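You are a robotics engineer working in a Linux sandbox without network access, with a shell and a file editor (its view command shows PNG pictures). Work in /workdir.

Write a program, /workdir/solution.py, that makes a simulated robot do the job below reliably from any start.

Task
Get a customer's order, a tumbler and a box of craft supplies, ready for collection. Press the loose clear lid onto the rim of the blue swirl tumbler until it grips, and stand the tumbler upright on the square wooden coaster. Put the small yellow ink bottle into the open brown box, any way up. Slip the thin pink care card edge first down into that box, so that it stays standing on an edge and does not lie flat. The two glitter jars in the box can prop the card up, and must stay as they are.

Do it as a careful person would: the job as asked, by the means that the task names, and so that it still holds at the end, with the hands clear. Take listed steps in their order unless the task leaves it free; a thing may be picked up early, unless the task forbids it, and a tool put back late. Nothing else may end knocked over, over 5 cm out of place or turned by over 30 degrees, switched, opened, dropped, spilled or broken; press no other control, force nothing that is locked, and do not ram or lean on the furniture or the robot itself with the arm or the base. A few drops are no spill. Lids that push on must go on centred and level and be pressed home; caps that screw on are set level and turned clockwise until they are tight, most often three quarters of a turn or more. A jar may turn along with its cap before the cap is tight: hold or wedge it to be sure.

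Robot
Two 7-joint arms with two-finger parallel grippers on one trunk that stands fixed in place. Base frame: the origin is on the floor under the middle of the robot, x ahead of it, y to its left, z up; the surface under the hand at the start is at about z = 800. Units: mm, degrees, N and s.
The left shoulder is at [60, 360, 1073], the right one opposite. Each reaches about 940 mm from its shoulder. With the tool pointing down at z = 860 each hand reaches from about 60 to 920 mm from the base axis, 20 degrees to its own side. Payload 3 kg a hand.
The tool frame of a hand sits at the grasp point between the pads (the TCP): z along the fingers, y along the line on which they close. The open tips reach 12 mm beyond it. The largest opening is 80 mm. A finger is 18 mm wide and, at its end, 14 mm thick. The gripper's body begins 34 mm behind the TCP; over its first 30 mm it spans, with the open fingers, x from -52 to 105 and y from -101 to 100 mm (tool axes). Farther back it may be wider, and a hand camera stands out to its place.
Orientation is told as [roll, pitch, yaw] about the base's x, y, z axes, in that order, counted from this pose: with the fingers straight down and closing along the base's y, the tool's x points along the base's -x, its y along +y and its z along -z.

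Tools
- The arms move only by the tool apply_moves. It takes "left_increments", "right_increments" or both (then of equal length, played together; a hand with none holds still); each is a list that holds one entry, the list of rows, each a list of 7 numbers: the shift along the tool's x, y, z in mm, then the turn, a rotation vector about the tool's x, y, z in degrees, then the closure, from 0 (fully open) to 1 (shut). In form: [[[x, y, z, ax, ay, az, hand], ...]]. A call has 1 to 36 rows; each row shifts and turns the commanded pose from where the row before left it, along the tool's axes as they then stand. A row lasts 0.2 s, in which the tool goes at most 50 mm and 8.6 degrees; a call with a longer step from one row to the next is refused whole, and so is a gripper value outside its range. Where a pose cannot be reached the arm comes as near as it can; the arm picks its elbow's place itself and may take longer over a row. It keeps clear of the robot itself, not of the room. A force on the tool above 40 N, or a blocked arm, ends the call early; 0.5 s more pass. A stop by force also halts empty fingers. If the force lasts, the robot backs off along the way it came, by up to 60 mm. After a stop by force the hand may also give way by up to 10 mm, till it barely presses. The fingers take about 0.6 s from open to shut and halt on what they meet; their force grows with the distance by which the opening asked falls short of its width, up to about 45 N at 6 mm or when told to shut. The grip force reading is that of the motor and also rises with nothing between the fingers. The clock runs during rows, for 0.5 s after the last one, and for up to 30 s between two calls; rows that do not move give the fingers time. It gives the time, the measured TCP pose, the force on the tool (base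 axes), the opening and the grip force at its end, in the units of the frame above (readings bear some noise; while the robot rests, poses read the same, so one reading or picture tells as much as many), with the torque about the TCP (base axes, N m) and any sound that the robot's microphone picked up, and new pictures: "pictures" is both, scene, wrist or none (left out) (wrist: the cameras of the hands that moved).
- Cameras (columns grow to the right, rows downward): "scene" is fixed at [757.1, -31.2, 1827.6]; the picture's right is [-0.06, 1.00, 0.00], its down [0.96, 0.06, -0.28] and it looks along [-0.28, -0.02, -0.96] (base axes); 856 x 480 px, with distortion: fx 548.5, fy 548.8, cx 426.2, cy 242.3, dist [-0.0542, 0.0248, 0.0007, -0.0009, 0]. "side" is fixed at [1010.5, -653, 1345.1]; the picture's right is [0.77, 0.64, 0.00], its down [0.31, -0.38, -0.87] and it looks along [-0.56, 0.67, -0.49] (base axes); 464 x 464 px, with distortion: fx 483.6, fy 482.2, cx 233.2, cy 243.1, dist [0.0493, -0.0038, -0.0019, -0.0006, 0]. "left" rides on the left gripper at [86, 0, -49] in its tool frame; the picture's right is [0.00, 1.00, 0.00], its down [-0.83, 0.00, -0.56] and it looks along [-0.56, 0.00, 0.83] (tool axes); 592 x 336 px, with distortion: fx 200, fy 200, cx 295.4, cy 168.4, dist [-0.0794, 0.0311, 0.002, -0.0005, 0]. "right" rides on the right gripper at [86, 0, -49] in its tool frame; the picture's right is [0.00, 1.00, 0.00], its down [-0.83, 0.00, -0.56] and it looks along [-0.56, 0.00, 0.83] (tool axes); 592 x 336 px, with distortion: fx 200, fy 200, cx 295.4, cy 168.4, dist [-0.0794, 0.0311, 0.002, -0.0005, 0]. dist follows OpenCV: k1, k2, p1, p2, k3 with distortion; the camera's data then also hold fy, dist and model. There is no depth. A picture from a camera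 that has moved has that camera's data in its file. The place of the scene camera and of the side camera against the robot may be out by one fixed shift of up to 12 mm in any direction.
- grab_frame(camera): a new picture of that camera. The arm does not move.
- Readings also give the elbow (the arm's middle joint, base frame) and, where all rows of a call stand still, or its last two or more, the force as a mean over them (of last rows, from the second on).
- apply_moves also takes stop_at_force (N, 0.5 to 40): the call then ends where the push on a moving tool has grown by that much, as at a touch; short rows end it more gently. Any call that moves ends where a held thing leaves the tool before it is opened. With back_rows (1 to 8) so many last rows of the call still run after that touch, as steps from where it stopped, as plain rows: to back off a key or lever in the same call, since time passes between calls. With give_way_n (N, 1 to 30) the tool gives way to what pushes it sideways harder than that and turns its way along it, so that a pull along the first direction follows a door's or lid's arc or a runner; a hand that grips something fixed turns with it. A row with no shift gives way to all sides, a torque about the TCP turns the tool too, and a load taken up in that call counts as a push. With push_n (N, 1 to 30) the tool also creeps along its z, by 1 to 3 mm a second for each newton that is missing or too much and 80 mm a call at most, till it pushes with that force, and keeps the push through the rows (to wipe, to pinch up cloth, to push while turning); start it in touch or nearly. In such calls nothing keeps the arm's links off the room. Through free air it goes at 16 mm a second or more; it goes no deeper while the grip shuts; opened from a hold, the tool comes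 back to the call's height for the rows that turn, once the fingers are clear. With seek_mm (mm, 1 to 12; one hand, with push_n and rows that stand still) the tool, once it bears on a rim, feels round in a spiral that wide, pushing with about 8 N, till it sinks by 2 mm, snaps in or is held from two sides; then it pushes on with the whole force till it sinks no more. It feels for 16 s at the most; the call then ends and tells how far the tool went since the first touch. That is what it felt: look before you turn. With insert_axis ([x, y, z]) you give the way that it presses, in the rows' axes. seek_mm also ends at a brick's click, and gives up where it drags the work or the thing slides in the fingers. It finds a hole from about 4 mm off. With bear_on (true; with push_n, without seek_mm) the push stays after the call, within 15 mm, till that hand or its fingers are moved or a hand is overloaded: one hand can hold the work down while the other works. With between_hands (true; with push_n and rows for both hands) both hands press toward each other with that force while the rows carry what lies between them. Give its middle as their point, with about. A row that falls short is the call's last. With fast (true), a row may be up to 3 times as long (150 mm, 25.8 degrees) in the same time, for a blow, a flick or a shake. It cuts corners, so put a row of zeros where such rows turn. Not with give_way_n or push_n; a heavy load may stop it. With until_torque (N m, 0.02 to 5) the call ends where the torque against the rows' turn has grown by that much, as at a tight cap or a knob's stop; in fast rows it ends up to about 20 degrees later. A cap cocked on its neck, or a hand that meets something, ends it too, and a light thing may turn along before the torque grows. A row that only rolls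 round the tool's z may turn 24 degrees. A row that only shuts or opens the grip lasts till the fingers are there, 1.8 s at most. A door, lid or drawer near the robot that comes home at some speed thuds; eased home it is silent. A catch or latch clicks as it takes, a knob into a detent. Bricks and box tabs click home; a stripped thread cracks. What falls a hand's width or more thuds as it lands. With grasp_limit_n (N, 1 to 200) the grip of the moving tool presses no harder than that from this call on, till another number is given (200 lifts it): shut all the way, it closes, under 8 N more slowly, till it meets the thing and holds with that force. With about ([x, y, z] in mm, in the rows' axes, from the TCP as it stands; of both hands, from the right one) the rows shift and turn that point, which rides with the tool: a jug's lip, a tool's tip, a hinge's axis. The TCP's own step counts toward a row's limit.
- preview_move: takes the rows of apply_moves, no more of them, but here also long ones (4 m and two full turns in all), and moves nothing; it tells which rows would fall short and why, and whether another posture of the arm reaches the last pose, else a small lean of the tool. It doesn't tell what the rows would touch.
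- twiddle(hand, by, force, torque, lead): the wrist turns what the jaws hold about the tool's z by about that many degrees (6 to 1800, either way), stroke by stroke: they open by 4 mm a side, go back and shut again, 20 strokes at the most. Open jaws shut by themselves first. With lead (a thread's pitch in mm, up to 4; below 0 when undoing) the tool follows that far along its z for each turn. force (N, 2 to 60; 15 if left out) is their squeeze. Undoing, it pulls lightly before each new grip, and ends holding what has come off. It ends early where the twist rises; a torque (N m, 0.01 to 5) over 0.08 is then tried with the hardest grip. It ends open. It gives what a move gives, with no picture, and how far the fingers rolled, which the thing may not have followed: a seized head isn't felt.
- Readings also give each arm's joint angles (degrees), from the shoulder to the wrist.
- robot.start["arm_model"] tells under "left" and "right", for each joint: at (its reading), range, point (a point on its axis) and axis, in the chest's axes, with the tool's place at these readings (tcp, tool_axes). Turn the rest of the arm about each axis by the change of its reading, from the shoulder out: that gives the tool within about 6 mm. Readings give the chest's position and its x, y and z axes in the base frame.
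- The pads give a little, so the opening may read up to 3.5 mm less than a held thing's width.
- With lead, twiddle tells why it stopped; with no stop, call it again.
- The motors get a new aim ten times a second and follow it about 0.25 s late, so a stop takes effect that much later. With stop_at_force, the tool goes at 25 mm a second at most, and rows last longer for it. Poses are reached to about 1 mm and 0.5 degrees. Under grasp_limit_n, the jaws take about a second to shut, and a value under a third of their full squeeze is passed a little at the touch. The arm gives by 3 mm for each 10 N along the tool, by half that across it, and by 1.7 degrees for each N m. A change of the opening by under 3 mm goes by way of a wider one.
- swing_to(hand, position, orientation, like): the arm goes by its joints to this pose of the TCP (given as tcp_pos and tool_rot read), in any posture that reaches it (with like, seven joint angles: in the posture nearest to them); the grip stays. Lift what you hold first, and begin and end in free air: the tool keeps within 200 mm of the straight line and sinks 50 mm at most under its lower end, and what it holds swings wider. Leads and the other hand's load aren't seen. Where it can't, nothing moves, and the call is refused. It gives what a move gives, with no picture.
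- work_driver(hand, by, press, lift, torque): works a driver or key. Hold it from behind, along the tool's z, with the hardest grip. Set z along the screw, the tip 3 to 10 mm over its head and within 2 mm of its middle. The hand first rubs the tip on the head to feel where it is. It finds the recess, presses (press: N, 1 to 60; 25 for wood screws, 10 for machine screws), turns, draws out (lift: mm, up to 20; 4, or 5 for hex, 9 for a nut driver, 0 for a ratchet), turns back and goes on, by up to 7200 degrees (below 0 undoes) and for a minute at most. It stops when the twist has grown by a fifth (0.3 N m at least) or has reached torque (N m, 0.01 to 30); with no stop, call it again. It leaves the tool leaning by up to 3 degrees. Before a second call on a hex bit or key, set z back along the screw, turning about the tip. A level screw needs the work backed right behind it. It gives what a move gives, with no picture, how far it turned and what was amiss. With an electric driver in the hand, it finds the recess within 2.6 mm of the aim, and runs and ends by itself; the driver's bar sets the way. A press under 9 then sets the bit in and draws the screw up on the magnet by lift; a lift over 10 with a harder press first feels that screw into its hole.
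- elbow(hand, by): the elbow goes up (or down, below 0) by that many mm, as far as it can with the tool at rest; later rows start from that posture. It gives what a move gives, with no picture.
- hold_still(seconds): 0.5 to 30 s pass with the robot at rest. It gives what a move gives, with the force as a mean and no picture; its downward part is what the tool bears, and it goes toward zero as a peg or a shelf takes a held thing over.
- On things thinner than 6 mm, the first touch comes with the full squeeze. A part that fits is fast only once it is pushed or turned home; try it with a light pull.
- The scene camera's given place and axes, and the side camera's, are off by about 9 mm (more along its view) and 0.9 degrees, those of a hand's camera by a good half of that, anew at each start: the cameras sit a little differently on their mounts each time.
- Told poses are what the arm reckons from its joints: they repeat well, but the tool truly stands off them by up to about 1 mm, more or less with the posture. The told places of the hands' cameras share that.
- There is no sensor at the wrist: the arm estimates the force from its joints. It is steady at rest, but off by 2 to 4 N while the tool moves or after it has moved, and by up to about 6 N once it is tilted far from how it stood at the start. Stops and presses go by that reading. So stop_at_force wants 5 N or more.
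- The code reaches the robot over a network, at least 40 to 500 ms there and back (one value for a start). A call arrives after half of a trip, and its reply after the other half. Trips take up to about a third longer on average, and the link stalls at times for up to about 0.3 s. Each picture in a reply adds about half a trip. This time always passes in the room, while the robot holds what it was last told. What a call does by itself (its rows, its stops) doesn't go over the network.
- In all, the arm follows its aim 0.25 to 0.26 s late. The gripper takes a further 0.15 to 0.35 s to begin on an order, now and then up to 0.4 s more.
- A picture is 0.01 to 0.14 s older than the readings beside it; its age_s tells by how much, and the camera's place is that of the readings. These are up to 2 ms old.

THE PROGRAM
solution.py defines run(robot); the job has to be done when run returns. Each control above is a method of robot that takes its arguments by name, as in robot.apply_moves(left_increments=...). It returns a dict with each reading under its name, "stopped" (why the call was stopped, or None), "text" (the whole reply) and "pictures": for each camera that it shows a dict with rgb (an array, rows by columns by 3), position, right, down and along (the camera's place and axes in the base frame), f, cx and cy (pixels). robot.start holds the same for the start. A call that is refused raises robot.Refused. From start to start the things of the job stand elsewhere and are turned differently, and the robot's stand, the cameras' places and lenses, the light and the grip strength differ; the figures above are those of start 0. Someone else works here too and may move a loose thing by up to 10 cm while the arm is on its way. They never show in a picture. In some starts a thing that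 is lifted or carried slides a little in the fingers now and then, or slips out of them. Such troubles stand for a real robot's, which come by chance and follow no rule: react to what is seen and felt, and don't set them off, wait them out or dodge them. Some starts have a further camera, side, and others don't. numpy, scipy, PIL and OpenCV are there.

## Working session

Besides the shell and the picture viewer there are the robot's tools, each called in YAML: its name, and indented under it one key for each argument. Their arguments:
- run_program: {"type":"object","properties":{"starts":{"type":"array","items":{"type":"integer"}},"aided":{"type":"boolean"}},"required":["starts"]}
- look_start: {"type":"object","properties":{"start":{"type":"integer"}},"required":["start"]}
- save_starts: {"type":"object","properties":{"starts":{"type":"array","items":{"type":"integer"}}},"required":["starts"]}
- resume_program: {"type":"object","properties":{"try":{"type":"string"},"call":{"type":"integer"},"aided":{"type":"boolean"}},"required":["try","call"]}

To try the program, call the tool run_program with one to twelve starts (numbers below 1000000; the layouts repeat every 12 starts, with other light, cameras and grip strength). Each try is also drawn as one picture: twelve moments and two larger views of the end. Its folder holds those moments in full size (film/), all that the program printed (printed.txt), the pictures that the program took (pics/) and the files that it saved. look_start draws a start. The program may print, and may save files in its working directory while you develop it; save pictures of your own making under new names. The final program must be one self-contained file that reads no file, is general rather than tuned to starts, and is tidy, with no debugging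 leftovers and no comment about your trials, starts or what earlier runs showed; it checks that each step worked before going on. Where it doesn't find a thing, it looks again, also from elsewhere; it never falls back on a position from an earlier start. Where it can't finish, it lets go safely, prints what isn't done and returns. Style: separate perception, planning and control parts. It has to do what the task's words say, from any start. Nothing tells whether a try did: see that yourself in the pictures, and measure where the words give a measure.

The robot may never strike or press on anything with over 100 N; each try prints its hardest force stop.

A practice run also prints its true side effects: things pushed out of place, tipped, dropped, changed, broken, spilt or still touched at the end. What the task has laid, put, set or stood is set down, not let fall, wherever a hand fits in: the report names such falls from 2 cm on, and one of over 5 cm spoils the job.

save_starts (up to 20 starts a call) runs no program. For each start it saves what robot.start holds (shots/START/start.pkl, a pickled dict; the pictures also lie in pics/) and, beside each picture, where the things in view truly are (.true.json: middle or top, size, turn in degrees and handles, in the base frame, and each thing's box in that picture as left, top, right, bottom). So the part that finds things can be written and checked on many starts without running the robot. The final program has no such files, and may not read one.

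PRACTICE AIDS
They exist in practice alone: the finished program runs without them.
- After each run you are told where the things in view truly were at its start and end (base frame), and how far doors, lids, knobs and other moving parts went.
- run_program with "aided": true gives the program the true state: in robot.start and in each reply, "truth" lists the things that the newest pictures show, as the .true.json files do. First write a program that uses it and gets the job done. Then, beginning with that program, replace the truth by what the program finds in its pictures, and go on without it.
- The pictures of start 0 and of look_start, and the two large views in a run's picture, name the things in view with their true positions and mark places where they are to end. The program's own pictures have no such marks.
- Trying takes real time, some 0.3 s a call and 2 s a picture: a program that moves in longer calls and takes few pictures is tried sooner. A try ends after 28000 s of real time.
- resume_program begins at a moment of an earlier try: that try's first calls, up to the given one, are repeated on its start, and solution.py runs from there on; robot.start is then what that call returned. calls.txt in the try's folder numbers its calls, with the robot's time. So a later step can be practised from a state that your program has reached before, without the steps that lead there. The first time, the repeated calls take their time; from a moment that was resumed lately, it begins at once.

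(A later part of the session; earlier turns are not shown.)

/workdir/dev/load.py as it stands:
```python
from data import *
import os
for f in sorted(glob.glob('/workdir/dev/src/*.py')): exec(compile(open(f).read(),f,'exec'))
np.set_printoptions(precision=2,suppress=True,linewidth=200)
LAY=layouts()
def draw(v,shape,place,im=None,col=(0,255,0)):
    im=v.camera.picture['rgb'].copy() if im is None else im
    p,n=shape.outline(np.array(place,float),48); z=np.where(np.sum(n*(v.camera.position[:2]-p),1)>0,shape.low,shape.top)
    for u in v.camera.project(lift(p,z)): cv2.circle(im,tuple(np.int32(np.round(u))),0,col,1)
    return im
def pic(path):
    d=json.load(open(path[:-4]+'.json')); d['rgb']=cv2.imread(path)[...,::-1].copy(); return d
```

run_program:
  starts: [100,101,102,103,104,105,106,107,108,109,110,111]
  aided: true

```text
start 100: the program ran to its end; ended at 389 s after 246 calls; force stops 0; side effects: none; picture: runs/042_start100/film.png
truly, at the start (base frame, mm): blue swirl tumbler middle [539.0, -324.0, 908.0], turned -177.0 degrees; wooden coaster middle [654.0, -236.0, 806.0], turned -85.0 degrees; yellow ink bottle middle [620.0, 290.0, 843.0], turned 0.0 degrees; packing box middle [700.0, 50.0, 844.0], turned -90.0 degrees; care card middle [560.0, 140.0, 801.0], turned -66.0 degrees; gift carton top [700.0, 50.0, 804.0], turned -90.0 degrees; lid middle [700.0, 95.0, 887.0], turned -90.0 degrees; ink bottle cap middle [620.0, 290.0, 873.0], turned 0.0 degrees; lid middle [700.0, 5.0, 887.0], turned -90.0 degrees; glitter jar middle [700.0, 95.0, 847.0], turned -90.0 degrees; glitter jar middle [700.0, 5.0, 847.0], turned -90.0 degrees; ink bottle cap middle [760.0, -358.0, 873.0], turned -70.0 degrees; ink bottle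 cap middle [761.0, -301.0, 873.0], turned -71.0 degrees; ink bottle cap middle [763.0, -419.0, 873.0], turned -90.0 degrees; ink bottle cap middle [765.0, -246.0, 873.0], turned -86.0 degrees; ink bottle cap middle [762.0, -476.0, 873.0], turned -106.0 degrees
truly, at the end (base frame, mm): blue swirl tumbler middle [656.0, -236.0, 920.0], turned -177.0 degrees; wooden coaster middle [654.0, -236.0, 806.0], turned -85.0 degrees; yellow ink bottle middle [700.0, 145.0, 847.0], turned 0.0 degrees; packing box middle [700.0, 50.0, 844.0], turned -90.0 degrees; care card middle [539.0, 138.0, 801.0], turned -67.0 degrees; gift carton top [700.0, 50.0, 804.0], turned -90.0 degrees; tumbler lid middle [656.0, -236.0, 1028.0], turned -104.0 degrees
truly, parts that move: turner switch turns from -12 (shut) to 12 (open) degrees: -12 at the start, -12 to -12 on the way, -12 at the end; drive socket turns from 0 (shut) to 360 (open) degrees: 0 at the start, 0 to 0 on the way, 0 at the end
[177] Setback: no way to reach the place was found.
[190] Setback: no way to reach the place was found.
[203] Setback: no way to reach the place was found.
[216] Setback: no way to reach the place was found.
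[229] Setback: no way to reach the place was found.
[242] Setback: no way to reach the place was found.
[242] Not done: slipping the card into the box.

start 101: the program ran to its end; ended at 475 s after 257 calls; force stops 0; side effects: none; picture: runs/042_start101/film.png
truly, at the start (base frame, mm): blue swirl tumbler middle [620.0, -150.0, 908.0], turned -90.0 degrees; wooden coaster middle [589.0, -285.0, 806.0], turned -28.0 degrees; yellow ink bottle middle [620.0, 290.0, 843.0], turned 0.0 degrees; packing box middle [700.0, 50.0, 844.0], turned -90.0 degrees; care card middle [519.0, 203.0, 801.0], turned 141.0 degrees; gift carton top [700.0, 50.0, 804.0], turned -90.0 degrees; ink bottle cap middle [761.0, -301.0, 873.0], turned -71.0 degrees; ink bottle cap middle [761.0, -358.0, 873.0], turned -70.0 degrees; ink bottle cap middle [765.0, -246.0, 873.0], turned -86.0 degrees; ink bottle cap middle [620.0, 290.0, 873.0], turned 0.0 degrees; ink bottle cap middle [763.0, -419.0, 873.0], turned -89.0 degrees; ink bottle cap middle [762.0, -476.0, 873.0], turned -106.0 degrees; teal ink bottle middle [761.0, -301.0, 843.0], turned -71.0 degrees; blue ink bottle middle [761.0, -358.0, 843.0], turned -70.0 degrees; white ink bottle middle [765.0, -246.0, 843.0], turned -86.0 degrees; purple ink bottle middle [763.0, -419.0, 843.0], turned -89.0 degrees
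truly, at the end (base frame, mm): blue swirl tumbler middle [589.0, -284.0, 920.0], turned -90.0 degrees; wooden coaster middle [589.0, -285.0, 806.0], turned -28.0 degrees; yellow ink bottle middle [698.0, 144.0, 847.0], turned 0.0 degrees; packing box middle [700.0, 50.0, 844.0], turned -90.0 degrees; care card middle [675.0, 49.0, 866.0], turned 0.0 degrees; gift carton top [700.0, 50.0, 804.0], turned -90.0 degrees; tumbler lid middle [589.0, -283.0, 1030.0], turned -90.0 degrees
truly, parts that move: turner switch turns from -12 (shut) to 12 (open) degrees: -12 at the start, -12 to -12 on the way, -12 at the end; drive socket turns from 0 (shut) to 360 (open) degrees: 0 at the start, 0 to 0 on the way, 0 at the end

start 102: the program ran to its end; ended at 436 s after 301 calls; force stops 0; side effects: none; picture: runs/042_start102/film.png
truly, at the start (base frame, mm): blue swirl tumbler middle [499.0, -282.0, 908.0], turned -44.0 degrees; wooden coaster middle [650.0, -321.0, 806.0], turned -19.0 degrees; yellow ink bottle middle [620.0, 240.0, 843.0], turned 0.0 degrees; packing box middle [700.0, 0.0, 844.0], turned -90.0 degrees; care card middle [508.0, 241.0, 801.0], turned 144.0 degrees; gift carton top [700.0, 0.0, 804.0], turned -90.0 degrees; ink bottle cap middle [620.0, 240.0, 873.0], turned 0.0 degrees; lid middle [700.0, 45.0, 887.0], turned -90.0 degrees; turner switch middle [900.0, 304.0, 941.0], turned to -12.0 degrees (shut -12.0, open 12.0); glitter jar middle [700.0, 45.0, 847.0], turned -90.0 degrees; drive socket middle [900.0, 253.0, 896.0], turned to 0.0 degrees (shut 0.0, open 360.0); lid middle [700.0, -45.0, 887.0], turned -90.0 degrees
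truly, at the end (base frame, mm): blue swirl tumbler middle [650.0, -318.0, 920.0], turned -11.0 degrees; wooden coaster middle [650.0, -321.0, 806.0], turned -18.0 degrees; yellow ink bottle middle [702.0, 95.0, 847.0], turned 105.0 degrees; packing box middle [700.0, 0.0, 844.0], turned -90.0 degrees; care card middle [675.0, 2.0, 866.0], turned 1.0 degrees; tumbler lid middle [650.0, -318.0, 1030.0], turned -57.0 degrees
truly, parts that move: turner switch turns from -12 (shut) to 12 (open) degrees: -12 at the start, -12 to -12 on the way, -12 at the end; drive socket turns from 0 (shut) to 360 (open) degrees: 0 at the start, 0 to 0 on the way, 0 at the end
[125] Setback: the tumbler does not stand in the middle of the coaster.

start 103: the program ran to its end; ended at 413 s after 260 calls; force stops 0; side effects: none; picture: runs/042_start103/film.png
truly, at the start (base frame, mm): blue swirl tumbler middle [592.0, -340.0, 908.0], turned -3.0 degrees; wooden coaster middle [714.0, -461.0, 806.0], turned -164.0 degrees; yellow ink bottle middle [670.0, 190.0, 843.0], turned 0.0 degrees; packing box middle [750.0, -50.0, 844.0], turned -90.0 degrees; care card middle [552.0, 242.0, 801.0], turned -30.0 degrees; gift carton top [750.0, -50.0, 804.0], turned -90.0 degrees; lid middle [750.0, -5.0, 887.0], turned -90.0 degrees; ink bottle cap middle [670.0, 190.0, 873.0], turned 0.0 degrees; lid middle [750.0, -95.0, 887.0], turned -90.0 degrees; glitter jar middle [750.0, -5.0, 847.0], turned -90.0 degrees; glitter jar middle [750.0, -95.0, 847.0], turned -90.0 degrees
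truly, at the end (base frame, mm): blue swirl tumbler middle [713.0, -461.0, 920.0], turned -3.0 degrees; wooden coaster middle [714.0, -461.0, 806.0], turned -164.0 degrees; yellow ink bottle middle [752.0, 43.0, 847.0], turned 0.0 degrees; packing box middle [750.0, -50.0, 844.0], turned -90.0 degrees; care card middle [709.0, -49.0, 866.0], turned 0.0 degrees; gift carton top [750.0, -50.0, 804.0], turned -90.0 degrees; tumbler lid middle [713.0, -461.0, 1030.0], turned -90.0 degrees
truly, parts that move: turner switch turns from -12 (shut) to 12 (open) degrees: -12 at the start, -12 to -12 on the way, -12 at the end; drive socket turns from 0 (shut) to 360 (open) degrees: 0 at the start, 0 to 0 on the way, 0 at the end

start 104: the program ran to its end; ended at 350 s after 255 calls; force stops 0; side effects: none; picture: runs/042_start104/film.png
truly, at the start (base frame, mm): blue swirl tumbler middle [522.0, -212.0, 908.0], turned 38.0 degrees; wooden coaster middle [657.0, -447.0, 806.0], turned -123.0 degrees; yellow ink bottle middle [620.0, 240.0, 843.0], turned 0.0 degrees; packing box middle [700.0, 0.0, 844.0], turned -90.0 degrees; care card middle [513.0, 231.0, 801.0], turned -47.0 degrees; gift carton top [700.0, 0.0, 804.0], turned -90.0 degrees; ink bottle cap middle [765.0, -296.0, 873.0], turned -86.0 degrees; ink bottle cap middle [761.0, -351.0, 873.0], turned -71.0 degrees; ink bottle cap middle [761.0, -408.0, 873.0], turned -70.0 degrees; lid middle [700.0, -45.0, 887.0], turned -90.0 degrees; ink bottle cap middle [847.0, -323.0, 873.0], turned -89.0 degrees; white ink bottle middle [765.0, -296.0, 843.0], turned -86.0 degrees; ink bottle cap middle [620.0, 240.0, 873.0], turned 0.0 degrees; lid middle [700.0, 45.0, 887.0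], turned -90.0 degrees; teal ink bottle middle [761.0, -351.0, 843.0], turned -71.0 degrees; ink bottle cap middle [763.0, -469.0, 873.0], turned -89.0 degrees
truly, at the end (base frame, mm): blue swirl tumbler middle [657.0, -450.0, 920.0], turned 37.0 degrees; wooden coaster middle [657.0, -447.0, 806.0], turned -123.0 degrees; yellow ink bottle middle [699.0, 94.0, 847.0], turned 0.0 degrees; packing box middle [700.0, 0.0, 844.0], turned -90.0 degrees; care card middle [675.0, -1.0, 866.0], turned 179.0 degrees; tumbler lid middle [657.0, -450.0, 1030.0], turned -90.0 degrees
truly, parts that move: turner switch turns from -12 (shut) to 12 (open) degrees: -12 at the start, -12 to -12 on the way, -12 at the end; drive socket turns from 0 (shut) to 360 (open) degrees: 0 at the start, 0 to 0 on the way, 0 at the end

start 105: the program ran to its end; ended at 720 s after 407 calls; force stops 0; side effects: done tumbler tipped; picture: runs/042_start105/film.png
truly, at the start (base frame, mm): blue swirl tumbler middle [560.0, -326.0, 908.0], turned 163.0 degrees; wooden coaster middle [478.0, -192.0, 806.0], turned -122.0 degrees; yellow ink bottle middle [570.0, 290.0, 843.0], turned 0.0 degrees; packing box middle [650.0, 50.0, 844.0], turned -90.0 degrees; care card middle [472.0, 180.0, 801.0], turned -93.0 degrees; gift carton top [650.0, 50.0, 804.0], turned -90.0 degrees; lid middle [650.0, 95.0, 887.0], turned -90.0 degrees; lid middle [650.0, 5.0, 887.0], turned -90.0 degrees; ink bottle cap middle [570.0, 290.0, 873.0], turned 0.0 degrees; glitter jar middle [650.0, 95.0, 847.0], turned -90.0 degrees; glitter jar middle [650.0, 5.0, 847.0], turned -90.0 degrees; tumbler lid middle [490.0, -50.0, 807.0], turned -90.0 degrees; turner arm middle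 [850.0, 145.0, 896.0], turned 90.0 degrees; black tumbler middle [850.0, 35.0, 895.0], turned 90.0 degrees; ink bottle cap middle [711.0, -301.0, 873.0], turned -71.0 degrees; ink bottle cap middle [711.0, -358.0, 873.0], turned -70.0 degrees
truly, at the end (base frame, mm): blue swirl tumbler middle [383.0, -1687.0, 37.0], turned 94.0 degrees; wooden coaster middle [477.0, -189.0, 806.0], turned -121.0 degrees; yellow ink bottle middle [649.0, 147.0, 847.0], turned -180.0 degrees; packing box middle [650.0, 50.0, 844.0], turned -90.0 degrees; care card middle [625.0, 50.0, 866.0], turned 0.0 degrees; gift carton top [650.0, 50.0, 804.0], turned -90.0 degrees; ink bottle cap middle [712.0, -476.0, 873.0], turned -106.0 degrees; ink bottle cap middle [713.0, -419.0, 873.0], turned -89.0 degrees; ink bottle cap middle [711.0, -358.0, 873.0], turned -70.0 degrees
truly, parts that move: turner switch turns from -12 (shut) to 12 (open) degrees: -12 at the start, -12 to -12 on the way, -12 at the end; drive socket turns from 0 (shut) to 360 (open) degrees: 0 at the start, 0 to 0 on the way, 0 at the end
[105] EVENT pop None
[109] Setback: the tumbler did not come to stand on the coaster.
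[110] EVENT thud stopped in row 6 (right hand): the held thing left the tool; the commanded pose is now the measured one
[110] Setback: the tumbler has slipped out of the hand.
[149] EVENT thud, thud None
[150] EVENT moved tumbler [ 259. -607.   37.  -84.   90.] [ 291. -896.   37.  -84.   90.] 
[151] EVENT moved tumbler [ 291. -896.   37.  -84.   90.] [  319. -1147.    37.   -84.    90.] 
[152] EVENT moved tumbler [  319. -1147.    37.   -84.    90.] [  328. -1227.    37.    96.    90.] 
[152] Setback: the tumbler does not stand in the middle of the coaster.
[153] EVENT moved tumbler [  328. -1227.    37.    96.    90.] [  357. -1483.    37.    96.    90.] 
[154] EVENT moved tumbler [  357. -1483.    37.    96.    90.] [  386. -1729.    37.    94.    90.] 
[155] EVENT moved tumbler [  386. -1729.    37.    94.    90.] [  383. -1689.    37.    94.    90.] 
[163] Setback: the tumbler is not where it was thought to be.
[208] Setback: the tumbler is nowhere to be seen.
[253] Setback: the tumbler is nowhere to be seen.
[253] Not done: standing the tumbler on the coaster.
[313] EVENT moved card [472. 180. 801. -93.   0.] [476. 120. 801. -92.   0.]  in left [ -7.4 -59.7  24.5] w 80.0
[315] Setback: the card has been moved.

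start 106: the program ran to its end; ended at 435 s after 323 calls; force stops 0; side effects: none; picture: runs/042_start106/film.png
truly, at the start (base frame, mm): blue swirl tumbler middle [540.0, -373.0, 908.0], turned -26.0 degrees; wooden coaster middle [547.0, -171.0, 806.0], turned 93.0 degrees; yellow ink bottle middle [620.0, 290.0, 843.0], turned 0.0 degrees; packing box middle [700.0, 50.0, 844.0], turned -90.0 degrees; care card middle [552.0, 122.0, 801.0], turned -45.0 degrees; gift carton top [700.0, 50.0, 804.0], turned -90.0 degrees; lid middle [700.0, 95.0, 887.0], turned -90.0 degrees; lid middle [700.0, 5.0, 887.0], turned -90.0 degrees; ink bottle cap middle [620.0, 290.0, 873.0], turned 0.0 degrees; glitter jar middle [700.0, 95.0, 847.0], turned -90.0 degrees; glitter jar middle [700.0, 5.0, 847.0], turned -90.0 degrees; turner arm middle [900.0, 145.0, 896.0], turned 90.0 degrees; ink bottle cap middle [761.0, -301.0, 873.0], turned -71.0 degrees; ink bottle cap middle [761.0, -358.0, 873.0], turned -70.0 degrees; ink bottle cap middle [765.0, -246.0, 873.0], turned -86.0 degrees; black tumbler middle [900.0, 35.0, 895.0], turned 90.0 degrees
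truly, at the end (base frame, mm): blue swirl tumbler middle [545.0, -171.0, 920.0], turned -26.0 degrees; wooden coaster middle [547.0, -171.0, 806.0], turned 93.0 degrees; yellow ink bottle middle [698.0, 145.0, 847.0], turned -30.0 degrees; packing box middle [700.0, 50.0, 844.0], turned -90.0 degrees; care card middle [676.0, 50.0, 866.0], turned -180.0 degrees; tumbler lid middle [545.0, -171.0, 1030.0], turned -90.0 degrees
truly, parts that move: turner switch turns from -12 (shut) to 12 (open) degrees: -12 at the start, -12 to -12 on the way, -12 at the end; drive socket turns from 0 (shut) to 360 (open) degrees: 0 at the start, 0 to 0 on the way, 0 at the end
[150] EVENT None stopped in row 8 (left hand): the held thing left the tool; the commanded pose is now the measured one
[150] Setback: the bottle has slipped out of the hand.

start 107: the program ran to its end; ended at 396 s after 293 calls; force stops 0; side effects: none; picture: runs/042_start107/film.png
truly, at the start (base frame, mm): blue swirl tumbler middle [679.0, -314.0, 908.0], turned 75.0 degrees; wooden coaster middle [602.0, -178.0, 806.0], turned -155.0 degrees; yellow ink bottle middle [620.0, 290.0, 843.0], turned 0.0 degrees; packing box middle [700.0, 50.0, 844.0], turned -90.0 degrees; care card middle [570.0, 119.0, 801.0], turned 107.0 degrees; gift carton top [700.0, 50.0, 804.0], turned -90.0 degrees; ink bottle cap middle [620.0, 290.0, 873.0], turned 0.0 degrees; lid middle [700.0, 95.0, 887.0], turned -90.0 degrees; lid middle [700.0, 5.0, 887.0], turned -90.0 degrees; glitter jar middle [700.0, 95.0, 847.0], turned -90.0 degrees; turner switch middle [900.0, 354.0, 941.0], turned to -12.0 degrees (shut -12.0, open 12.0); glitter jar middle [700.0, 5.0, 847.0], turned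 -90.0 degrees; drive socket middle [900.0, 303.0, 896.0], turned to 0.0 degrees (shut 0.0, open 360.0); turner arm middle [900.0, 145.0, 896.0], turned 90.0 degrees; black tumbler middle [900.0, 34.0, 895.0], turned 90.0 degrees; cup turner middle [899.0, 233.0, 869.0], turned -90.0 degrees
truly, at the end (base frame, mm): blue swirl tumbler middle [603.0, -179.0, 920.0], turned 75.0 degrees; wooden coaster middle [602.0, -178.0, 806.0], turned -155.0 degrees; yellow ink bottle middle [700.0, 147.0, 847.0], turned 105.0 degrees; packing box middle [700.0, 50.0, 844.0], turned -90.0 degrees; care card middle [673.0, 41.0, 865.0], turned 179.0 degrees; gift carton top [700.0, 50.0, 804.0], turned -90.0 degrees; tumbler lid middle [602.0, -178.0, 1030.0], turned -90.0 degrees
truly, parts that move: turner switch turns from -12 (shut) to 12 (open) degrees: -12 at the start, -12 to -12 on the way, -12 at the end; drive socket turns from 0 (shut) to 360 (open) degrees: 0 at the start, 0 to 0 on the way, 0 at the end

start 108: the program ran to its end; ended at 460 s after 271 calls; force stops 0; side effects: none; picture: runs/042_start108/film.png
truly, at the start (base frame, mm): blue swirl tumbler middle [591.0, -220.0, 908.0], turned 148.0 degrees; wooden coaster middle [719.0, -238.0, 806.0], turned -3.0 degrees; yellow ink bottle middle [670.0, 240.0, 843.0], turned 0.0 degrees; packing box middle [750.0, 0.0, 844.0], turned -90.0 degrees; care card middle [620.0, -3.0, 801.0], turned -179.0 degrees; gift carton top [750.0, 0.0, 804.0], turned -90.0 degrees; lid middle [750.0, 45.0, 887.0], turned -90.0 degrees; ink bottle cap middle [670.0, 240.0, 873.0], turned 0.0 degrees; lid middle [750.0, -45.0, 887.0], turned -90.0 degrees; glitter jar middle [750.0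, 45.0, 847.0], turned -90.0 degrees; glitter jar middle [750.0, -45.0, 847.0], turned -90.0 degrees; turner switch middle [950.0, 304.0, 941.0], turned to -12.0 degrees (shut -12.0, open 12.0); turner arm middle [950.0, 95.0, 896.0], turned 90.0 degrees; drive socket middle [950.0, 253.0, 896.0], turned to 0.0 degrees (shut 0.0, open 360.0); tumbler lid middle [590.0, -100.0, 807.0], turned -90.0 degrees; black tumbler middle [950.0, -15.0, 895.0], turned 90.0 degrees
truly, at the end (base frame, mm): blue swirl tumbler middle [716.0, -240.0, 920.0], turned 153.0 degrees; wooden coaster middle [719.0, -238.0, 806.0], turned -3.0 degrees; yellow ink bottle middle [750.0, 93.0, 847.0], turned 0.0 degrees; packing box middle [750.0, 0.0, 844.0], turned -90.0 degrees; care card middle [709.0, 1.0, 866.0], turned 180.0 degrees; tumbler lid middle [716.0, -240.0, 1030.0], turned -85.0 degrees
truly, parts that move: turner switch turns from -12 (shut) to 12 (open) degrees: -12 at the start, -12 to -12 on the way, -12 at the end; drive socket turns from 0 (shut) to 360 (open) degrees: 0 at the start, 0 to 0 on the way, 0 at the end

start 109: the program ran to its end; ended at 500 s after 294 calls; force stops 0; side effects: none; picture: runs/042_start109/film.png
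truly, at the start (base frame, mm): blue swirl tumbler middle [525.0, 62.0, 908.0], turned 29.0 degrees; wooden coaster middle [940.0, -269.0, 806.0], turned -126.0 degrees; yellow ink bottle middle [570.0, 290.0, 843.0], turned 0.0 degrees; packing box middle [650.0, 50.0, 844.0], turned -90.0 degrees; care card middle [470.0, 257.0, 801.0], turned 134.0 degrees; gift carton top [650.0, 50.0, 804.0], turned -90.0 degrees; ink bottle cap middle [715.0, -246.0, 873.0], turned -86.0 degrees; ink bottle cap middle [711.0, -301.0, 873.0], turned -71.0 degrees; lid middle [650.0, 5.0, 887.0], turned -90.0 degrees; ink bottle cap middle [797.0, -273.0, 873.0], turned -89.0 degrees; white ink bottle middle [715.0, -246.0, 843.0], turned -86.0 degrees; ink bottle cap middle [710.0, -358.0, 873.0], turned -70.0 degrees; teal ink bottle middle [711.0, -301.0, 843.0], turned -71.0 degrees; glitter jar middle [650.0, 5.0, 847.0], turned -90.0 degrees; ink bottle cap middle [570.0, 290.0, 873.0], turned 0.0 degrees; red ink bottle middle [797.0, -273.0, 843.0], turned -89.0 degrees
truly, at the end (base frame, mm): blue swirl tumbler middle [939.0, -273.0, 920.0], turned -8.0 degrees; wooden coaster middle [940.0, -269.0, 806.0], turned -126.0 degrees; yellow ink bottle middle [650.0, 147.0, 847.0], turned 106.0 degrees; packing box middle [650.0, 50.0, 844.0], turned -90.0 degrees; care card middle [625.0, 51.0, 866.0], turned 1.0 degrees; gift carton top [650.0, 50.0, 804.0], turned -90.0 degrees; ink bottle cap middle [712.0, -476.0, 873.0], turned -106.0 degrees; ink bottle cap middle [713.0, -419.0, 873.0], turned -90.0 degrees; ink bottle cap middle [710.0, -358.0, 873.0], turned -70.0 degrees
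truly, parts that move: turner switch turns from -12 (shut) to 12 (open) degrees: -12 at the start, -12 to -12 on the way, -12 at the end; drive socket turns from 0 (shut) to 360 (open) degrees: 0 at the start, 0 to 0 on the way, 0 at the end; dial turns from 0 (shut) to 355 (open) degrees: 0 at the start, 0 to 0 on the way, 0 at the end
[15] Setback: the tumbler is not where it was thought to be.
[17] Setback: no way to reach the place was found.

start 110: the program ran to its end; ended at 415 s after 303 calls; force stops 0; side effects: none; picture: runs/042_start110/film.png
truly, at the start (base frame, mm): blue swirl tumbler middle [493.0, -403.0, 908.0], turned 43.0 degrees; wooden coaster middle [544.0, -240.0, 806.0], turned -9.0 degrees; yellow ink bottle middle [620.0, 240.0, 843.0], turned 0.0 degrees; packing box middle [700.0, 0.0, 844.0], turned -90.0 degrees; care card middle [490.0, 187.0, 801.0], turned -97.0 degrees; gift carton top [700.0, 0.0, 804.0], turned -90.0 degrees; ink bottle cap middle [620.0, 240.0, 873.0], turned 0.0 degrees; lid middle [700.0, 45.0, 887.0], turned -90.0 degrees; glitter jar middle [700.0, 45.0, 847.0], turned -90.0 degrees; turner switch middle [900.0, 304.0, 941.0], turned to -12.0 degrees (shut -12.0, open 12.0); lid middle [700.0, -45.0, 887.0], turned -90.0 degrees; drive socket middle [900.0, 253.0, 896.0], turned to 0.0 degrees (shut 0.0, open 360.0); glitter jar middle [700.0, -45.0, 847.0], turned -90.0 degrees; turner arm middle [900.0, 95.0, 896.0], turned 90.0 degrees; mixing cup middle [765.0, 420.0, 833.0], turned -94.0 degrees; cup turner middle [899.0, 183.0, 869.0], turned -90.0 degrees
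truly, at the end (base frame, mm): blue swirl tumbler middle [540.0, -240.0, 920.0], turned 43.0 degrees; wooden coaster middle [544.0, -240.0, 806.0], turned -9.0 degrees; yellow ink bottle middle [702.0, 93.0, 847.0], turned 0.0 degrees; packing box middle [700.0, 0.0, 844.0], turned -90.0 degrees; care card middle [675.0, 13.0, 866.0], turned 2.0 degrees; tumbler lid middle [540.0, -240.0, 1028.0], turned -90.0 degrees
truly, parts that move: turner switch turns from -12 (shut) to 12 (open) degrees: -12 at the start, -12 to -12 on the way, -12 at the end; drive socket turns from 0 (shut) to 360 (open) degrees: 0 at the start, 0 to 0 on the way, 0 at the end
[174] EVENT moved card [490. 187. 801. -97.   0.] [522. 131. 801. -98.   0.]  in left [ 77.  -38.5  25.8] w 30.4
[176] Setback: the card has been moved.

start 111: the program ran to its end; ended at 541 s after 363 calls; force stops 0; side effects: none; picture: runs/042_start111/film.png
truly, at the start (base frame, mm): blue swirl tumbler middle [546.0, -286.0, 908.0], turned 21.0 degrees; wooden coaster middle [634.0, -449.0, 806.0], turned -140.0 degrees; yellow ink bottle middle [620.0, 190.0, 843.0], turned 0.0 degrees; packing box middle [700.0, -50.0, 844.0], turned -90.0 degrees; care card middle [505.0, 120.0, 801.0], turned 18.0 degrees; gift carton top [700.0, -50.0, 804.0], turned -90.0 degrees; ink bottle cap middle [620.0, 190.0, 873.0], turned 0.0 degrees; lid middle [700.0, -5.0, 887.0], turned -90.0 degrees; lid middle [700.0, -95.0, 887.0], turned -90.0 degrees; glitter jar middle [700.0, -5.0, 847.0], turned -90.0 degrees; tumbler lid middle [540.0, -150.0, 807.0], turned -90.0 degrees
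truly, at the end (base frame, mm): blue swirl tumbler middle [633.0, -449.0, 920.0], turned 20.0 degrees; wooden coaster middle [634.0, -449.0, 806.0], turned -140.0 degrees; yellow ink bottle middle [700.0, 43.0, 847.0], turned -1.0 degrees; packing box middle [700.0, -50.0, 844.0], turned -90.0 degrees; care card middle [676.0, -52.0, 866.0], turned 179.0 degrees; gift carton top [700.0, -50.0, 804.0], turned -90.0 degrees; tumbler lid middle [633.0, -449.0, 1030.0], turned -98.0 degrees
truly, parts that move: turner switch turns from -12 (shut) to 12 (open) degrees: -12 at the start, -12 to -12 on the way, -12 at the end; drive socket turns from 0 (shut) to 360 (open) degrees: 0 at the start, 0 to 0 on the way, 0 at the end
[236] EVENT thud stopped (left hand): the held thing left the tool; the commanded pose is now the measured one
[236] Setback: the card has slipped out of the hand.
```

```bash
cd /workdir; awk -F'[][]' '$2>=150 && $2<=192' runs/042_start100/trace.txt | cut -c1-200; echo; awk -F'[][]' '$2>=72 && $2<=153' runs/042_start105/trace.txt | cut -c1-220
```

```text
[150]    at left [ 699.9   49.8 1048.6    0.     0.1    0.5] [29. 31. -4. 78.  2. 71. 25.]
[152]    see box brown 888.0 (array([699.8,  49.9,  90.4]), 'q 1.00', 'err', array([-0.2, -0.1]))
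[153]    at left [ 700.1   50.2 1047.6    0.     0.1    0.5] [29. 31. -4. 78.  2. 71. 25.]
[155]    see box brown 888.0 (array([700. ,  49.9,  90.4]), 'q 1.00', 'err', array([ 0. , -0.1]))
[156]    at left [561.2 140.1 962.2  -0.1  -0.1  -0. ] [ 28.   8.  -4. 126.   1.  46.  23.]
[158]    see card pink 802.0 (array([560.6, 139.9, 114.5]), 'q 1.00', 'err', array([ 0.6, -0.1]))
[159]    at left [539.3 140.2 959.8  -0.2  25.1  -0.8] [ 25.  17.  -4. 110.  10.  76.  16.]
[161] edge Edge(point=array([451., 141.]), inward=np.float64(0.5))
[162]    at left [560.9 140.1 924.2   0.1  -0.1  -5.6] [ 27.  12.  -3. 127.   1.  41.  18.]
[164]    see card pink 802.0 (array([560.7, 139.9, 114.5]), 'q 1.00', 'err', array([ 0.7, -0.1]))
[168]    refit card [-0.5 -0.1 -0. ] q 1.00 shown 0.71 borne 1.00 err [ 0.3 -0.2]
[169]        apply_moves stopped: stopped in row 8 (left hand): the force on the tool changed by as much as was asked; the commanded pose now lies on the row's line, as far along as the tool got heard
[171]       true card [540. 138. 801. -67.   0.]  in left [-12.4  -0.2  13.5] w 30.2
[175]    see card pink 802.0 (array([539.3, 138. , 113.5]), 'q 1.00', 'err', array([ 0.3, -0. ]))
[175] card at [539.3 138.  113.5] goal [526.  139.6  20.5] False
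[177] Setback: no way to reach the place was found.
[180]    at left [ 701.1   51.4 1047.4   -0.1    0.2    0.5] [30. 31. -6. 78.  4. 71. 24.]
[182]    see box brown 888.0 (array([700. ,  50.1,  90.4]), 'q 1.00', 'err', array([-0. ,  0.1]))
[183]    at left [538.8 137.8 961.7   0.   -0.3   0.2] [ 31.   5.  -6. 130.   0.  45.  25.]
[185]    see card pink 802.0 (array([539.4, 138. , 113.5]), 'q 1.00', 'err', array([0.4, 0. ]))
[186]    at left [540.  138.  960.1   0.2  25.1  -0.4] [ 27.  18.  -6. 110.  11.  77.  16.]
[188] edge Edge(point=array([450.6, 138.9]), inward=np.float64(0.5))
[190] Setback: no way to reach the place was found.

[72]       true lid [489. -51. 828. -90.   0.]  in right [ 1.7 -0.1 13. ] w 73.9
[73]       true lid [ 555. -326. 1053. -100.   13.]  in right [ 0.8 -0.1 12.9] w 73.0
[73]    at right [ 558.8 -325.8 1065.4   -0.3   13.3   -0.1] [-20.   0.  24. 117.   1.  76.   4.]
[75]    refit tumbler [ 0.3 -0.1  0. ] q 0.00 shown 0.11 borne 1.00 err [ 0.5 -0.8]
[76]       true lid [ 555. -326. 1039. -100.   13.]  in right [ 0.5  0.3 13.2] w 73.0
[77]       true lid [ 559. -327. 1019. -100.    0.]  in right [ 1.4  0.2 13.2] w 73.0
[77] seat [ 0.2 -0.5 -0.2 -0.2  0.1 -0.1]
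[80]        apply_moves stopped: stopped in row 5 (right hand): the force on the tool changed by as much as was asked; the commanded pose now lies on the row's line, as far along as the tool got heard: None
[80] seated [ 0.6  0.3 -1.3 -0.1 -0.   0.2] 
[83]    at right [ 560.1 -326.6 1072.1   -0.1    0.1    0.2] [-19.  -8.  22. 127.   4.  61.   1.]
[86]        apply_moves stopped: stopped in row 12 (right hand): the force on the tool changed by as much as was asked; the commanded pose now lies on the row's line, as far along as the tool got heard: snap
[86] press height 0.7999999999999545 snap
[87] pressed [-0.6 -0.9 15.9] snap
[89]    at right [ 480.  -326.2 1071.3    0.1   -0.1    0.3] [-16. -23.  19. 142.   9.  61.  -3.]
[91]    see tumbler glaze 1016.0 (array([ 561.2, -328. ,    0. ]), 'q 0.64', 'err', array([ 1.2, -2. ]))
[91] tumbler off the coaster's middle 154.06198782911352
[92]    at right [ 475.2 -200.8  972.9    0.1   -0.1   -0.3] [-12. -11.  34. 145.   9.  44.  15.]
[94]    see coaster wood 812.0 (array([ 478.2, -193.4,   58.2]), 'q 1.00', 'err', array([ 0.2, -1.4]))
[95]    at right [ 520.5 -261.2 1131.7   -0.2    0.1   -0.1] [-14. -17.  24. 126.   7.  70.   6.]
[97] way free True
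[98]    at right [ 480.8 -327.7 1069.9    0.2    0.    -0. ] [-17. -23.  20. 141.   9.  61.  -3.]
[100]    see tumbler glaze 1016.0 (array([ 561.4, -327.9,    0. ]), 'q 0.60', 'err', array([ 1.4, -1.9]))
[103]       true lid [ 559. -328. 1018. -100.    0.]  in right [  3.1   0.  -18. ] w 73.3
[105]       true tumbler [ 559. -330.  908.  160.    0.] 
[105]       true lid [ 559. -328. 1028. -103.    0.]  in right [ 2.3  0.3 12.2] w 72.3
[105]        apply_moves stopped: None heard: pop
[105] EVENT pop None
[106]       true lid [ 476. -193. 1023. -103.    2.]  in right [ 2.4  0.2 14.1] w 72.0
[108]    refit coaster [ 0.4 -0.1  0.1] q 1.00 shown 0.59 borne 1.00 err [ 0.6 -1.5]
[109]       true lid [ 476. -193.  990. -103.    2.]  in right [ 2.3  0.2 14.2] w 72.0
[109] stand height -7.7999999999999545
[109] Setback: the tumbler did not come to stand on the coaster.
[110]       true lid [ 524. -263.  815.   60.  168.] 
[110]        apply_moves stopped: stopped in row 6 (right hand): the held thing left the tool; the commanded pose is now the measured one heard: thud
[110] EVENT thud stopped in row 6 (right hand): the held thing left the tool; the commanded pose is now the measured one
[110] Setback: the tumbler has slipped out of the hand.
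[111]       true lid [ 528. -266.  814.   57.  170.] 
[119]    pick tumbler 3 False true [ 559. -330.  908.  160.    0.]
[120]    at right [ 512.3 -186.  1100.7    0.1    0.1   -0.1] [-10. -14.  29. 128.   7.  65.  15.]
[122]    pick tumbler 4 False true [ 559. -330.  908.  160.    0.]
[123]    at right [ 512.3 -307.  1099.7    0.1    0.     0. ] [-16. -18.  21. 133.   7.  65.   1.]
[125]    pick tumbler 5 ('glaze', 1016.0, array([ 560.5, -332.2,    0. ])) true [ 559. -330.  908.  160.    0.]
[126]    at right [ 481.4 -332.1 1070.7    0.2   -0.    -0.1] [-16. -23.  19. 141.   8.  61.  -3.]
[128]    see tumbler glaze 1016.0 (array([ 560.2, -332.1,    0. ]), 'q 0.66', 'err', array([ 1.2, -2.1]))
[128] tumbler off the coaster's middle 161.1715527290102
[129]    at right [ 477.5 -193.6  972.6    0.     0.     0.3] [-10. -10.  32. 144.   8.  44.  16.]
[131]    see coaster wood 812.0 (array([ 477.4, -192.2,   58.3]), 'q 0.95', 'err', array([ 0.4, -1.2]))
[132]    at right [ 518.1 -262.  1131.9    0.1   -0.    -0.1] [-15. -18.  24. 127.   8.  70.   6.]
[134] way free True
[135]    at right [ 480.7 -332.8 1069.9    0.1   -0.    -0.1] [-16. -23.  18. 142.   8.  61.  -3.]
[137]    see tumbler glaze 1016.0 (array([ 560.2, -332. ,    0. ]), 'q 0.67', 'err', array([ 1.2, -2. ]))
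[142]       true tumbler [ 558. -330.  949.  160.    0.]  in right [ 2.6  1.9 90.5] w 73.0
[143]       true tumbler [ 515. -204.  932.  150.   15.]  in right [-36.1  -9.6 108.2] w 72.0
[143]       true coaster [ 477. -189.  806. -121.    0.] 
[143]       true lid [ 533. -210.  818.   57.  173.] 
[145]    refit coaster [-0.5  1.9  0.4] q 1.00 shown 0.60 borne 1.00 err [-0.  -1.3]
[146]       true tumbler [ 514. -202.  933.  150.   15.]  in right [-35.3  -8.9 107.3] w 72.0
[146]        apply_moves stopped: stopped in row 2 (right hand): the force on the tool changed by as much as was asked; the commanded pose now lies on the row's line, as far along as the tool got heard: None
[146] stand height 28.09999999999991
[147]       true tumbler [ 510. -200.  932.  150.   18.]  in right [-31.6  -8.2 107.1] w 80.0
[147]       true lid [ 533. -209.  819.   57.  175.] 
[148]       true tumbler [ 303. -133.  711.  -11.  153.] 
[148]       true lid [ 534. -209.  817.   57.  164.] 
[149]       true tumbler [ 259. -607.   37.  -84.   90.] 
[149]        apply_moves stopped: None heard: thud, thud
[149] EVENT thud, thud None
[150]       true tumbler [ 291. -896.   37.  -84.   90.] 
[150] EVENT moved tumbler [ 259. -607.   37.  -84.   90.] [ 291. -896.   37.  -84.   90.] 
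[151]       true tumbler [  319. -1147.    37.   -84.    90.] 
[151] EVENT moved tumbler [ 291. -896.   37.  -84.   90.] [  319. -1147.    37.   -84.    90.] 
[152]       true tumbler [  328. -1227.    37.    96.    90.] 
[152] EVENT moved tumbler [  319. -1147.    37.   -84.    90.] [  328. -1227.    37.    96.    90.] 
[152]    see tumbler glaze 1028.0 None
[152] Setback: the tumbler does not stand in the middle of the coaster.
[153]       true tumbler [  357. -1483.    37.    96.    90.] 
[153] EVENT moved tumbler [  328. -1227.    37.    96.    90.] [  357. -1483.    37.    96.    90.] 
```

```bash
cd /workdir; awk -F'[][]' '$2>=108 && $2<=150' runs/042_start102/trace.txt | cut -c1-200; echo; awk -F'[][]' '$2>=0 && $2<=30' runs/042_start109/trace.txt | cut -c1-200; grep -h 'stand height\|press height' runs/042*/trace.txt runs/041*/trace.txt | cut -c1-40 | paste - - 
```

```text
[108]    at right [ 418.3 -283.1 1070.2    0.     0.1   -0.1] [ -2. -33.  13. 150.   8.  63.   6.]
[110]    see tumbler glaze 1016.0 (array([ 498. , -283.2,   -0. ]), 'q 0.77', 'err', array([-1. , -1.2]))
[113]       true lid [ 499. -284. 1018.  -90.    0.]  in right [ -1.4   0.1 -17.7] w 73.3
[115]       true tumbler [ 498. -278.  932.  -46.    3.]  in right [ -0.6   6.6 106.2] w 74.2
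[115]       true lid [ 498. -284. 1041.  -92.    3.]  in right [-0.7  0.4 -2.8] w 74.2
[116]       true tumbler [ 649. -314.  933.  -46.    4.]  in right [  0.1   5.6 106. ] w 74.2
[116]       true lid [ 650. -320. 1042.  -92.    4.]  in right [-0.7  0.2 -3. ] w 74.2
[118]    refit coaster [ 0.3 -0.5  0.1] q 0.96 shown 0.56 borne 0.96 err [-0.8  0.6]
[119]       true tumbler [ 649. -313.  922.  -46.    3.]  in right [  0.4   5.8 105.7] w 74.2
[119]       true lid [ 650. -319. 1031.  -93.    4.]  in right [-0.6  0.4 -3.3] w 74.2
[119]        apply_moves stopped: stopped in row 7 (right hand): the force on the tool changed by as much as was asked; the commanded pose now lies on the row's line, as far along as the tool got hear
[119] stand height 15.700000000000045
[120]       true tumbler [ 649. -311.  922.  -47.    3.]  in right [  0.4   7.9 105.4] w 80.0
[120]       true lid [ 649. -316. 1031.  -93.    3.]  in right [ 0.4  3.3 -3.6] w 80.0
[121]       true tumbler [ 633. -304.  922.  -11.    3.]  in right [-29.1  15.2 105.3] w 80.0
[121]       true lid [ 637. -307. 1031.  -57.    3.]  in right [-33.3  12.6  -3.7] w 80.0
[122]       true tumbler [ 624. -297.  920.  -11.    1.] 
[122]       true lid [ 621. -297. 1030.  -57.    1.]  in right [-17.4  22.1  67.8] w 80.0
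[123]       true tumbler [ 626. -296.  920.  -11.    0.] 
[123]       true lid [ 625. -296. 1030.  -57.    0.]  in right [-56.3  23.6  67.8] w 80.0
[125]    see tumbler glaze 1028.0 None
[125] Setback: the tumbler does not stand in the middle of the coaster.
[128]    at right [ 569.7 -319.2 1083.4    0.2    0.    -0. ] [ -6.  -7.  10. 124.   2.  62.   3.]
[130]    see tumbler glaze 1028.0 (array([ 625.7, -297.1,    0. ]), 'q 0.80', 'err', array([-0.3, -1.1]))
[130] tumbler off the coaster's middle 32.56581583369384
[131]    at right [ 636.8 -308.2 1131.5   -0.3    0.    -0. ] [ -5.   3.  11. 105.  -1.  71.   6.]
[133] way free True
[134]    at right [ 545.2 -296.9 1082.6   -0.3   -0.1   -0. ] [ -4. -11.  11. 129.   2.  62.   6.]
[136]    see tumbler glaze 1028.0 (array([ 624.8, -297.4,   -0. ]), 'q 0.81', 'err', array([-1.2, -1.4]))
[141]       true tumbler [ 626. -297.  946.  -11.    0.]  in right [-1.5  0.8 91.6] w 73.4
[141]       true lid [ 625. -297. 1055.  -57.    0.]  in right [ -0.3   0.2 -17.4] w 73.4
[142]       true tumbler [ 650. -319.  948.  -11.    1.]  in right [-0.8  0.9 91.9] w 73.4
[142]       true lid [ 650. -320. 1057.  -57.    1.]  in right [ -0.6   0.3 -17.1] w 73.4
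[144]    refit coaster [ 0.1 -0.3  0.1] q 0.97 shown 0.53 borne 1.00 err [-1.   0.8]
[145]       true tumbler [ 650. -319.  921.  -11.    1.]  in right [-0.6  0.8 91.7] w 73.4
[145]       true lid [ 650. -320. 1030.  -57.    1.]  in right [ -0.4   0.  -17.3] w 73.4
[145]        apply_moves stopped: stopped in row 12 (right hand): the force on the tool changed by as much as was asked; the commanded pose now lies on the row's line, as far along as the tool got hea
[145] stand height 0.7000000000000455
[146]       true lid [ 650. -318. 1030.  -57.    0.]  in right [ -0.4   2.1 -17.1] w 80.0

[9]    pick bottle 3 False true [570. 290. 843.   0.   0.]
[10]    at right [ 518.6   55.1 1159.3   -0.1    0.    -0.1] [20. 11. 25. 92. -5. 78. 45.]
[12]    see tumbler black 1017.0 (array([517.7,  60.6,  -0. ]), 'q 0.98', 'err', array([-7.3, -1.4]))
[13]    at right [ 517.9   60.4 1060.9    0.2   -0.4  -45. ] [ 24.  14.  21. 103.  -6.  64.  91.]
[15]    see tumbler black 1017.0 None
[15] Setback: the tumbler is not where it was thought to be.
[17] Setback: no way to reach the place was found.
[20]    at right [ 462.2  254.  1060.8   -0.     0.1    0.1] [ 39.  39.  27.  67. -17.  78.  64.]
[22]    see card pink 802.0 (array([466.1, 254.9, 133.8]), 'q 1.00', 'err', array([-3.9, -2.1]))
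[23]    at right [466.  255.2 960.   -0.2   0.2 -45. ] [ 44.  42.  18.  75. -13.  65. 108.]
[25]    see card pink 802.0 (array([466.4, 258.6, 133.6]), 'q 0.75', 'err', array([-3.6,  1.6]))
[26]    at right [466.1 258.6 960.1   0.3   0.   59.9] [ 33.  46.  35.  73. -26.  68.   9.]
[28]    see card pink 802.0 (array([465.7, 253. , 133.8]), 'q 0.74', 'err', array([-4.3, -4. ]))
[29]    at right [465.4 253.2 959.4  -0.2   0.4 165.2] [ 24.  52.  50.  75. -40.  71. -90.]
[78] press height -0.09999999999990905 	[101] stand height -0.7999999999999545
[94] press height 0.2999999999999545 sna	[117] stand height 0.10000000000002274
[96] press height 0.10000000000013642 sn	[119] stand height 15.700000000000045
[145] stand height 0.7000000000000455	[79] press height -0.20000000000004547 s
[102] stand height -0.7000000000000455	[82] press height 0.10000000000013642 sn
[107] stand height 0.8999999999999773	[86] press height 0.7999999999999545 sna
[109] stand height -7.7999999999999545	[146] stand height 28.09999999999991
[83] press height -0.20000000000004547 s	[106] stand height 0.0
[106] press height 0.10000000000013642 s	[129] stand height 0.7999999999999545
[86] press height -0.5 snap	[109] stand height 1.2999999999999545
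[128] press height -0.20000000000004547 	[156] stand height -0.5
[80] press height -0.09999999999990905 	[103] stand height -1.1000000000000227
[116] press height 0.20000000000004547 s	[139] stand height -0.10000000000002274
[82] press height 0.2999999999999545 sna	[105] stand height 0.6000000000000227
[106] press height 0.10000000000013642 s	[129] stand height 12.5
[85] press height -0.5 snap	[108] stand height -0.20000000000004547
[99] press height 0.900000000000091 snap	[123] stand height 0.39999999999997726
[86] press height 0.7999999999999545 sna	[109] stand height -0.2999999999999545
```

```bash
cd /workdir; grep -H 'stand height' runs/0[23]*/trace.txt | awk '{v=$NF; n++; if (v>3||v<-3) print $1,v} END{print n}'; echo; awk -F'[][]' '$2>=122 && $2<=136' runs/042_start108/trace.txt | cut -c1-150; awk -F'[][]' '$2>=146 && $2<=160' runs/042_start106/trace.txt | cut -c1-150;  awk -F'[][]' '$2>=232 && $2<=252' runs/042_start111/trace.txt | cut -c1-150; sed -n '101,112p' runs/042_start105/calls.txt | cut -c1-160; cat dev/fake.py
```

```text
runs/023_start38/trace.txt:[185] 13.599999999999909
runs/025_start25/trace.txt:[113] 7.100000000000023
runs/025_start41/trace.txt:[102] 20.299999999999955
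runs/025_start48/trace.txt:[103] 12.299999999999955
runs/025_start52/trace.txt:[101] 13.5
runs/036_start71/trace.txt:[128] 12.400000000000091
36

[127]    pick bottle 3 False true [670. 240. 843.   0.   0.]
[128]    at left [ 429.6  149.8 1100.1   -0.2    0.2   -0.3] [ 16. -23.  12. 138.   6.  65.  25.]
[131]    at left [ 680.7  232.8 1030.7    0.    -0.1    0.2] [  7.  17.   5. 102.  -2.  61.  13.]
[133]    see bottle dark 870.0 (array([670.2, 239.7,  -0. ]), 'q 1.00', 'err', array([ 0.2, -0.3]))
[134]    at left [669.6 239.4 963.2   0.1   0.4 -89.4] [ -3.  20.  15. 109.  -7.  52. -74.]
[136]    see bottle dark 870.0 (array([669.8, 241.2,  -0. ]), 'q 1.00', 'err', array([-0.2,  1.2]))
[149]       true bottle [619. 291. 843.  -5.   0.]  in left [-0.4 -1.2 41.2] w 15.6
[150]       true bottle [615. 292. 843. -31.   0.] 
[150]        apply_moves stopped: stopped in row 8 (left hand): the held thing left the tool; the commanded pose is now the measured one heard: None
[150] EVENT None stopped in row 8 (left hand): the held thing left the tool; the commanded pose is now the measured one
[150] Setback: the bottle has slipped out of the hand.
[153]    at left [ 699.5   50.3 1048.1    0.     0.     0.5] [29. 31. -4. 78.  2. 71. 25.]
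[155]    see box brown 888.0 (array([699.8,  50.7, -89.3]), 'q 1.00', 'err', array([-0.2,  0.7]))
[158]    at right [ 705.5   -9.7 1038.6    0.1  -20.     0.6] [ 18.  27.  14.  92. -22.  46.  43.]
[234]       true card [478. 120. 842.  18.   1.]  in left [-1.5  1.2 50.7] w 1.6
[235]       true card [ 543.  141. 1003.   18.    1.]  in left [-0.8  0.8 50.2] w 1.6
[236]       true card [460. 136. 801.   2.   0.] 
[236]        swing_to stopped: stopped (left hand): the held thing left the tool; the commanded pose is now the measured one heard: thud
[236] EVENT thud stopped (left hand): the held thing left the tool; the commanded pose is now the measured one
[236] Setback: the card has slipped out of the hand.
[241]    at right [ 699.7  -50.5 1047.1   -0.1   -0.2    0.1] [17. 31. 12. 78. -7. 71. 29.]
[243]    see box brown 888.0 (array([700.7, -50.6,  90.3]), 'q 1.00', 'err', array([ 0.7, -0.6]))
[246]    at left [ 704.     8.5 1035.7    0.2  -19.9    0.1] [ 14.  28.  19.  92. -26.  47.  46.]
[251]    at right [ 761.2 -112.  1048.     0.     0.2    0.2] [14. 40.  8. 64. -5. 77. 22.]
101 166.7 s apply_moves
102 169.7 s apply_moves
103 171.7 s apply_moves
104 173.0 s apply_moves
105 175.5 s apply_moves
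106 177.7 s apply_moves
107 178.8 s apply_moves
108 179.1 s grab_frame
109 182.5 s apply_moves
110 184.5 s apply_moves
111 186.2 s apply_moves
112 188.1 s apply_moves
from load import *
import time
class Fake:
    def __init__(s,k): s.start=pickle.load(open(f'/workdir/shots/{k}/start.pkl','rb'))
def put(h,p):
    for q in between(h.pose,p,60,20): h.joints=h.model.solve(q,h.joints,40)
    h.pose=p
def job(k):
    j=Job(Fake(k)); j.places={n:np.array(p,float) for n,p in LAY[k].items()}
    for h in j.hands: put(h,make_pose((420,450*h.outward),1200,0))
    return j
def tr(name,f):
    t=time.time()
    try: h,st=f(); print('  ',name,h.side,' '.join(str(np.round(s).astype(int)) for s in st[-2:]),'%.1fs'%(time.time()-t))
    except Setback as e: print('  ',name,'FAIL',e,'%.1fs'%(time.time()-t))
```

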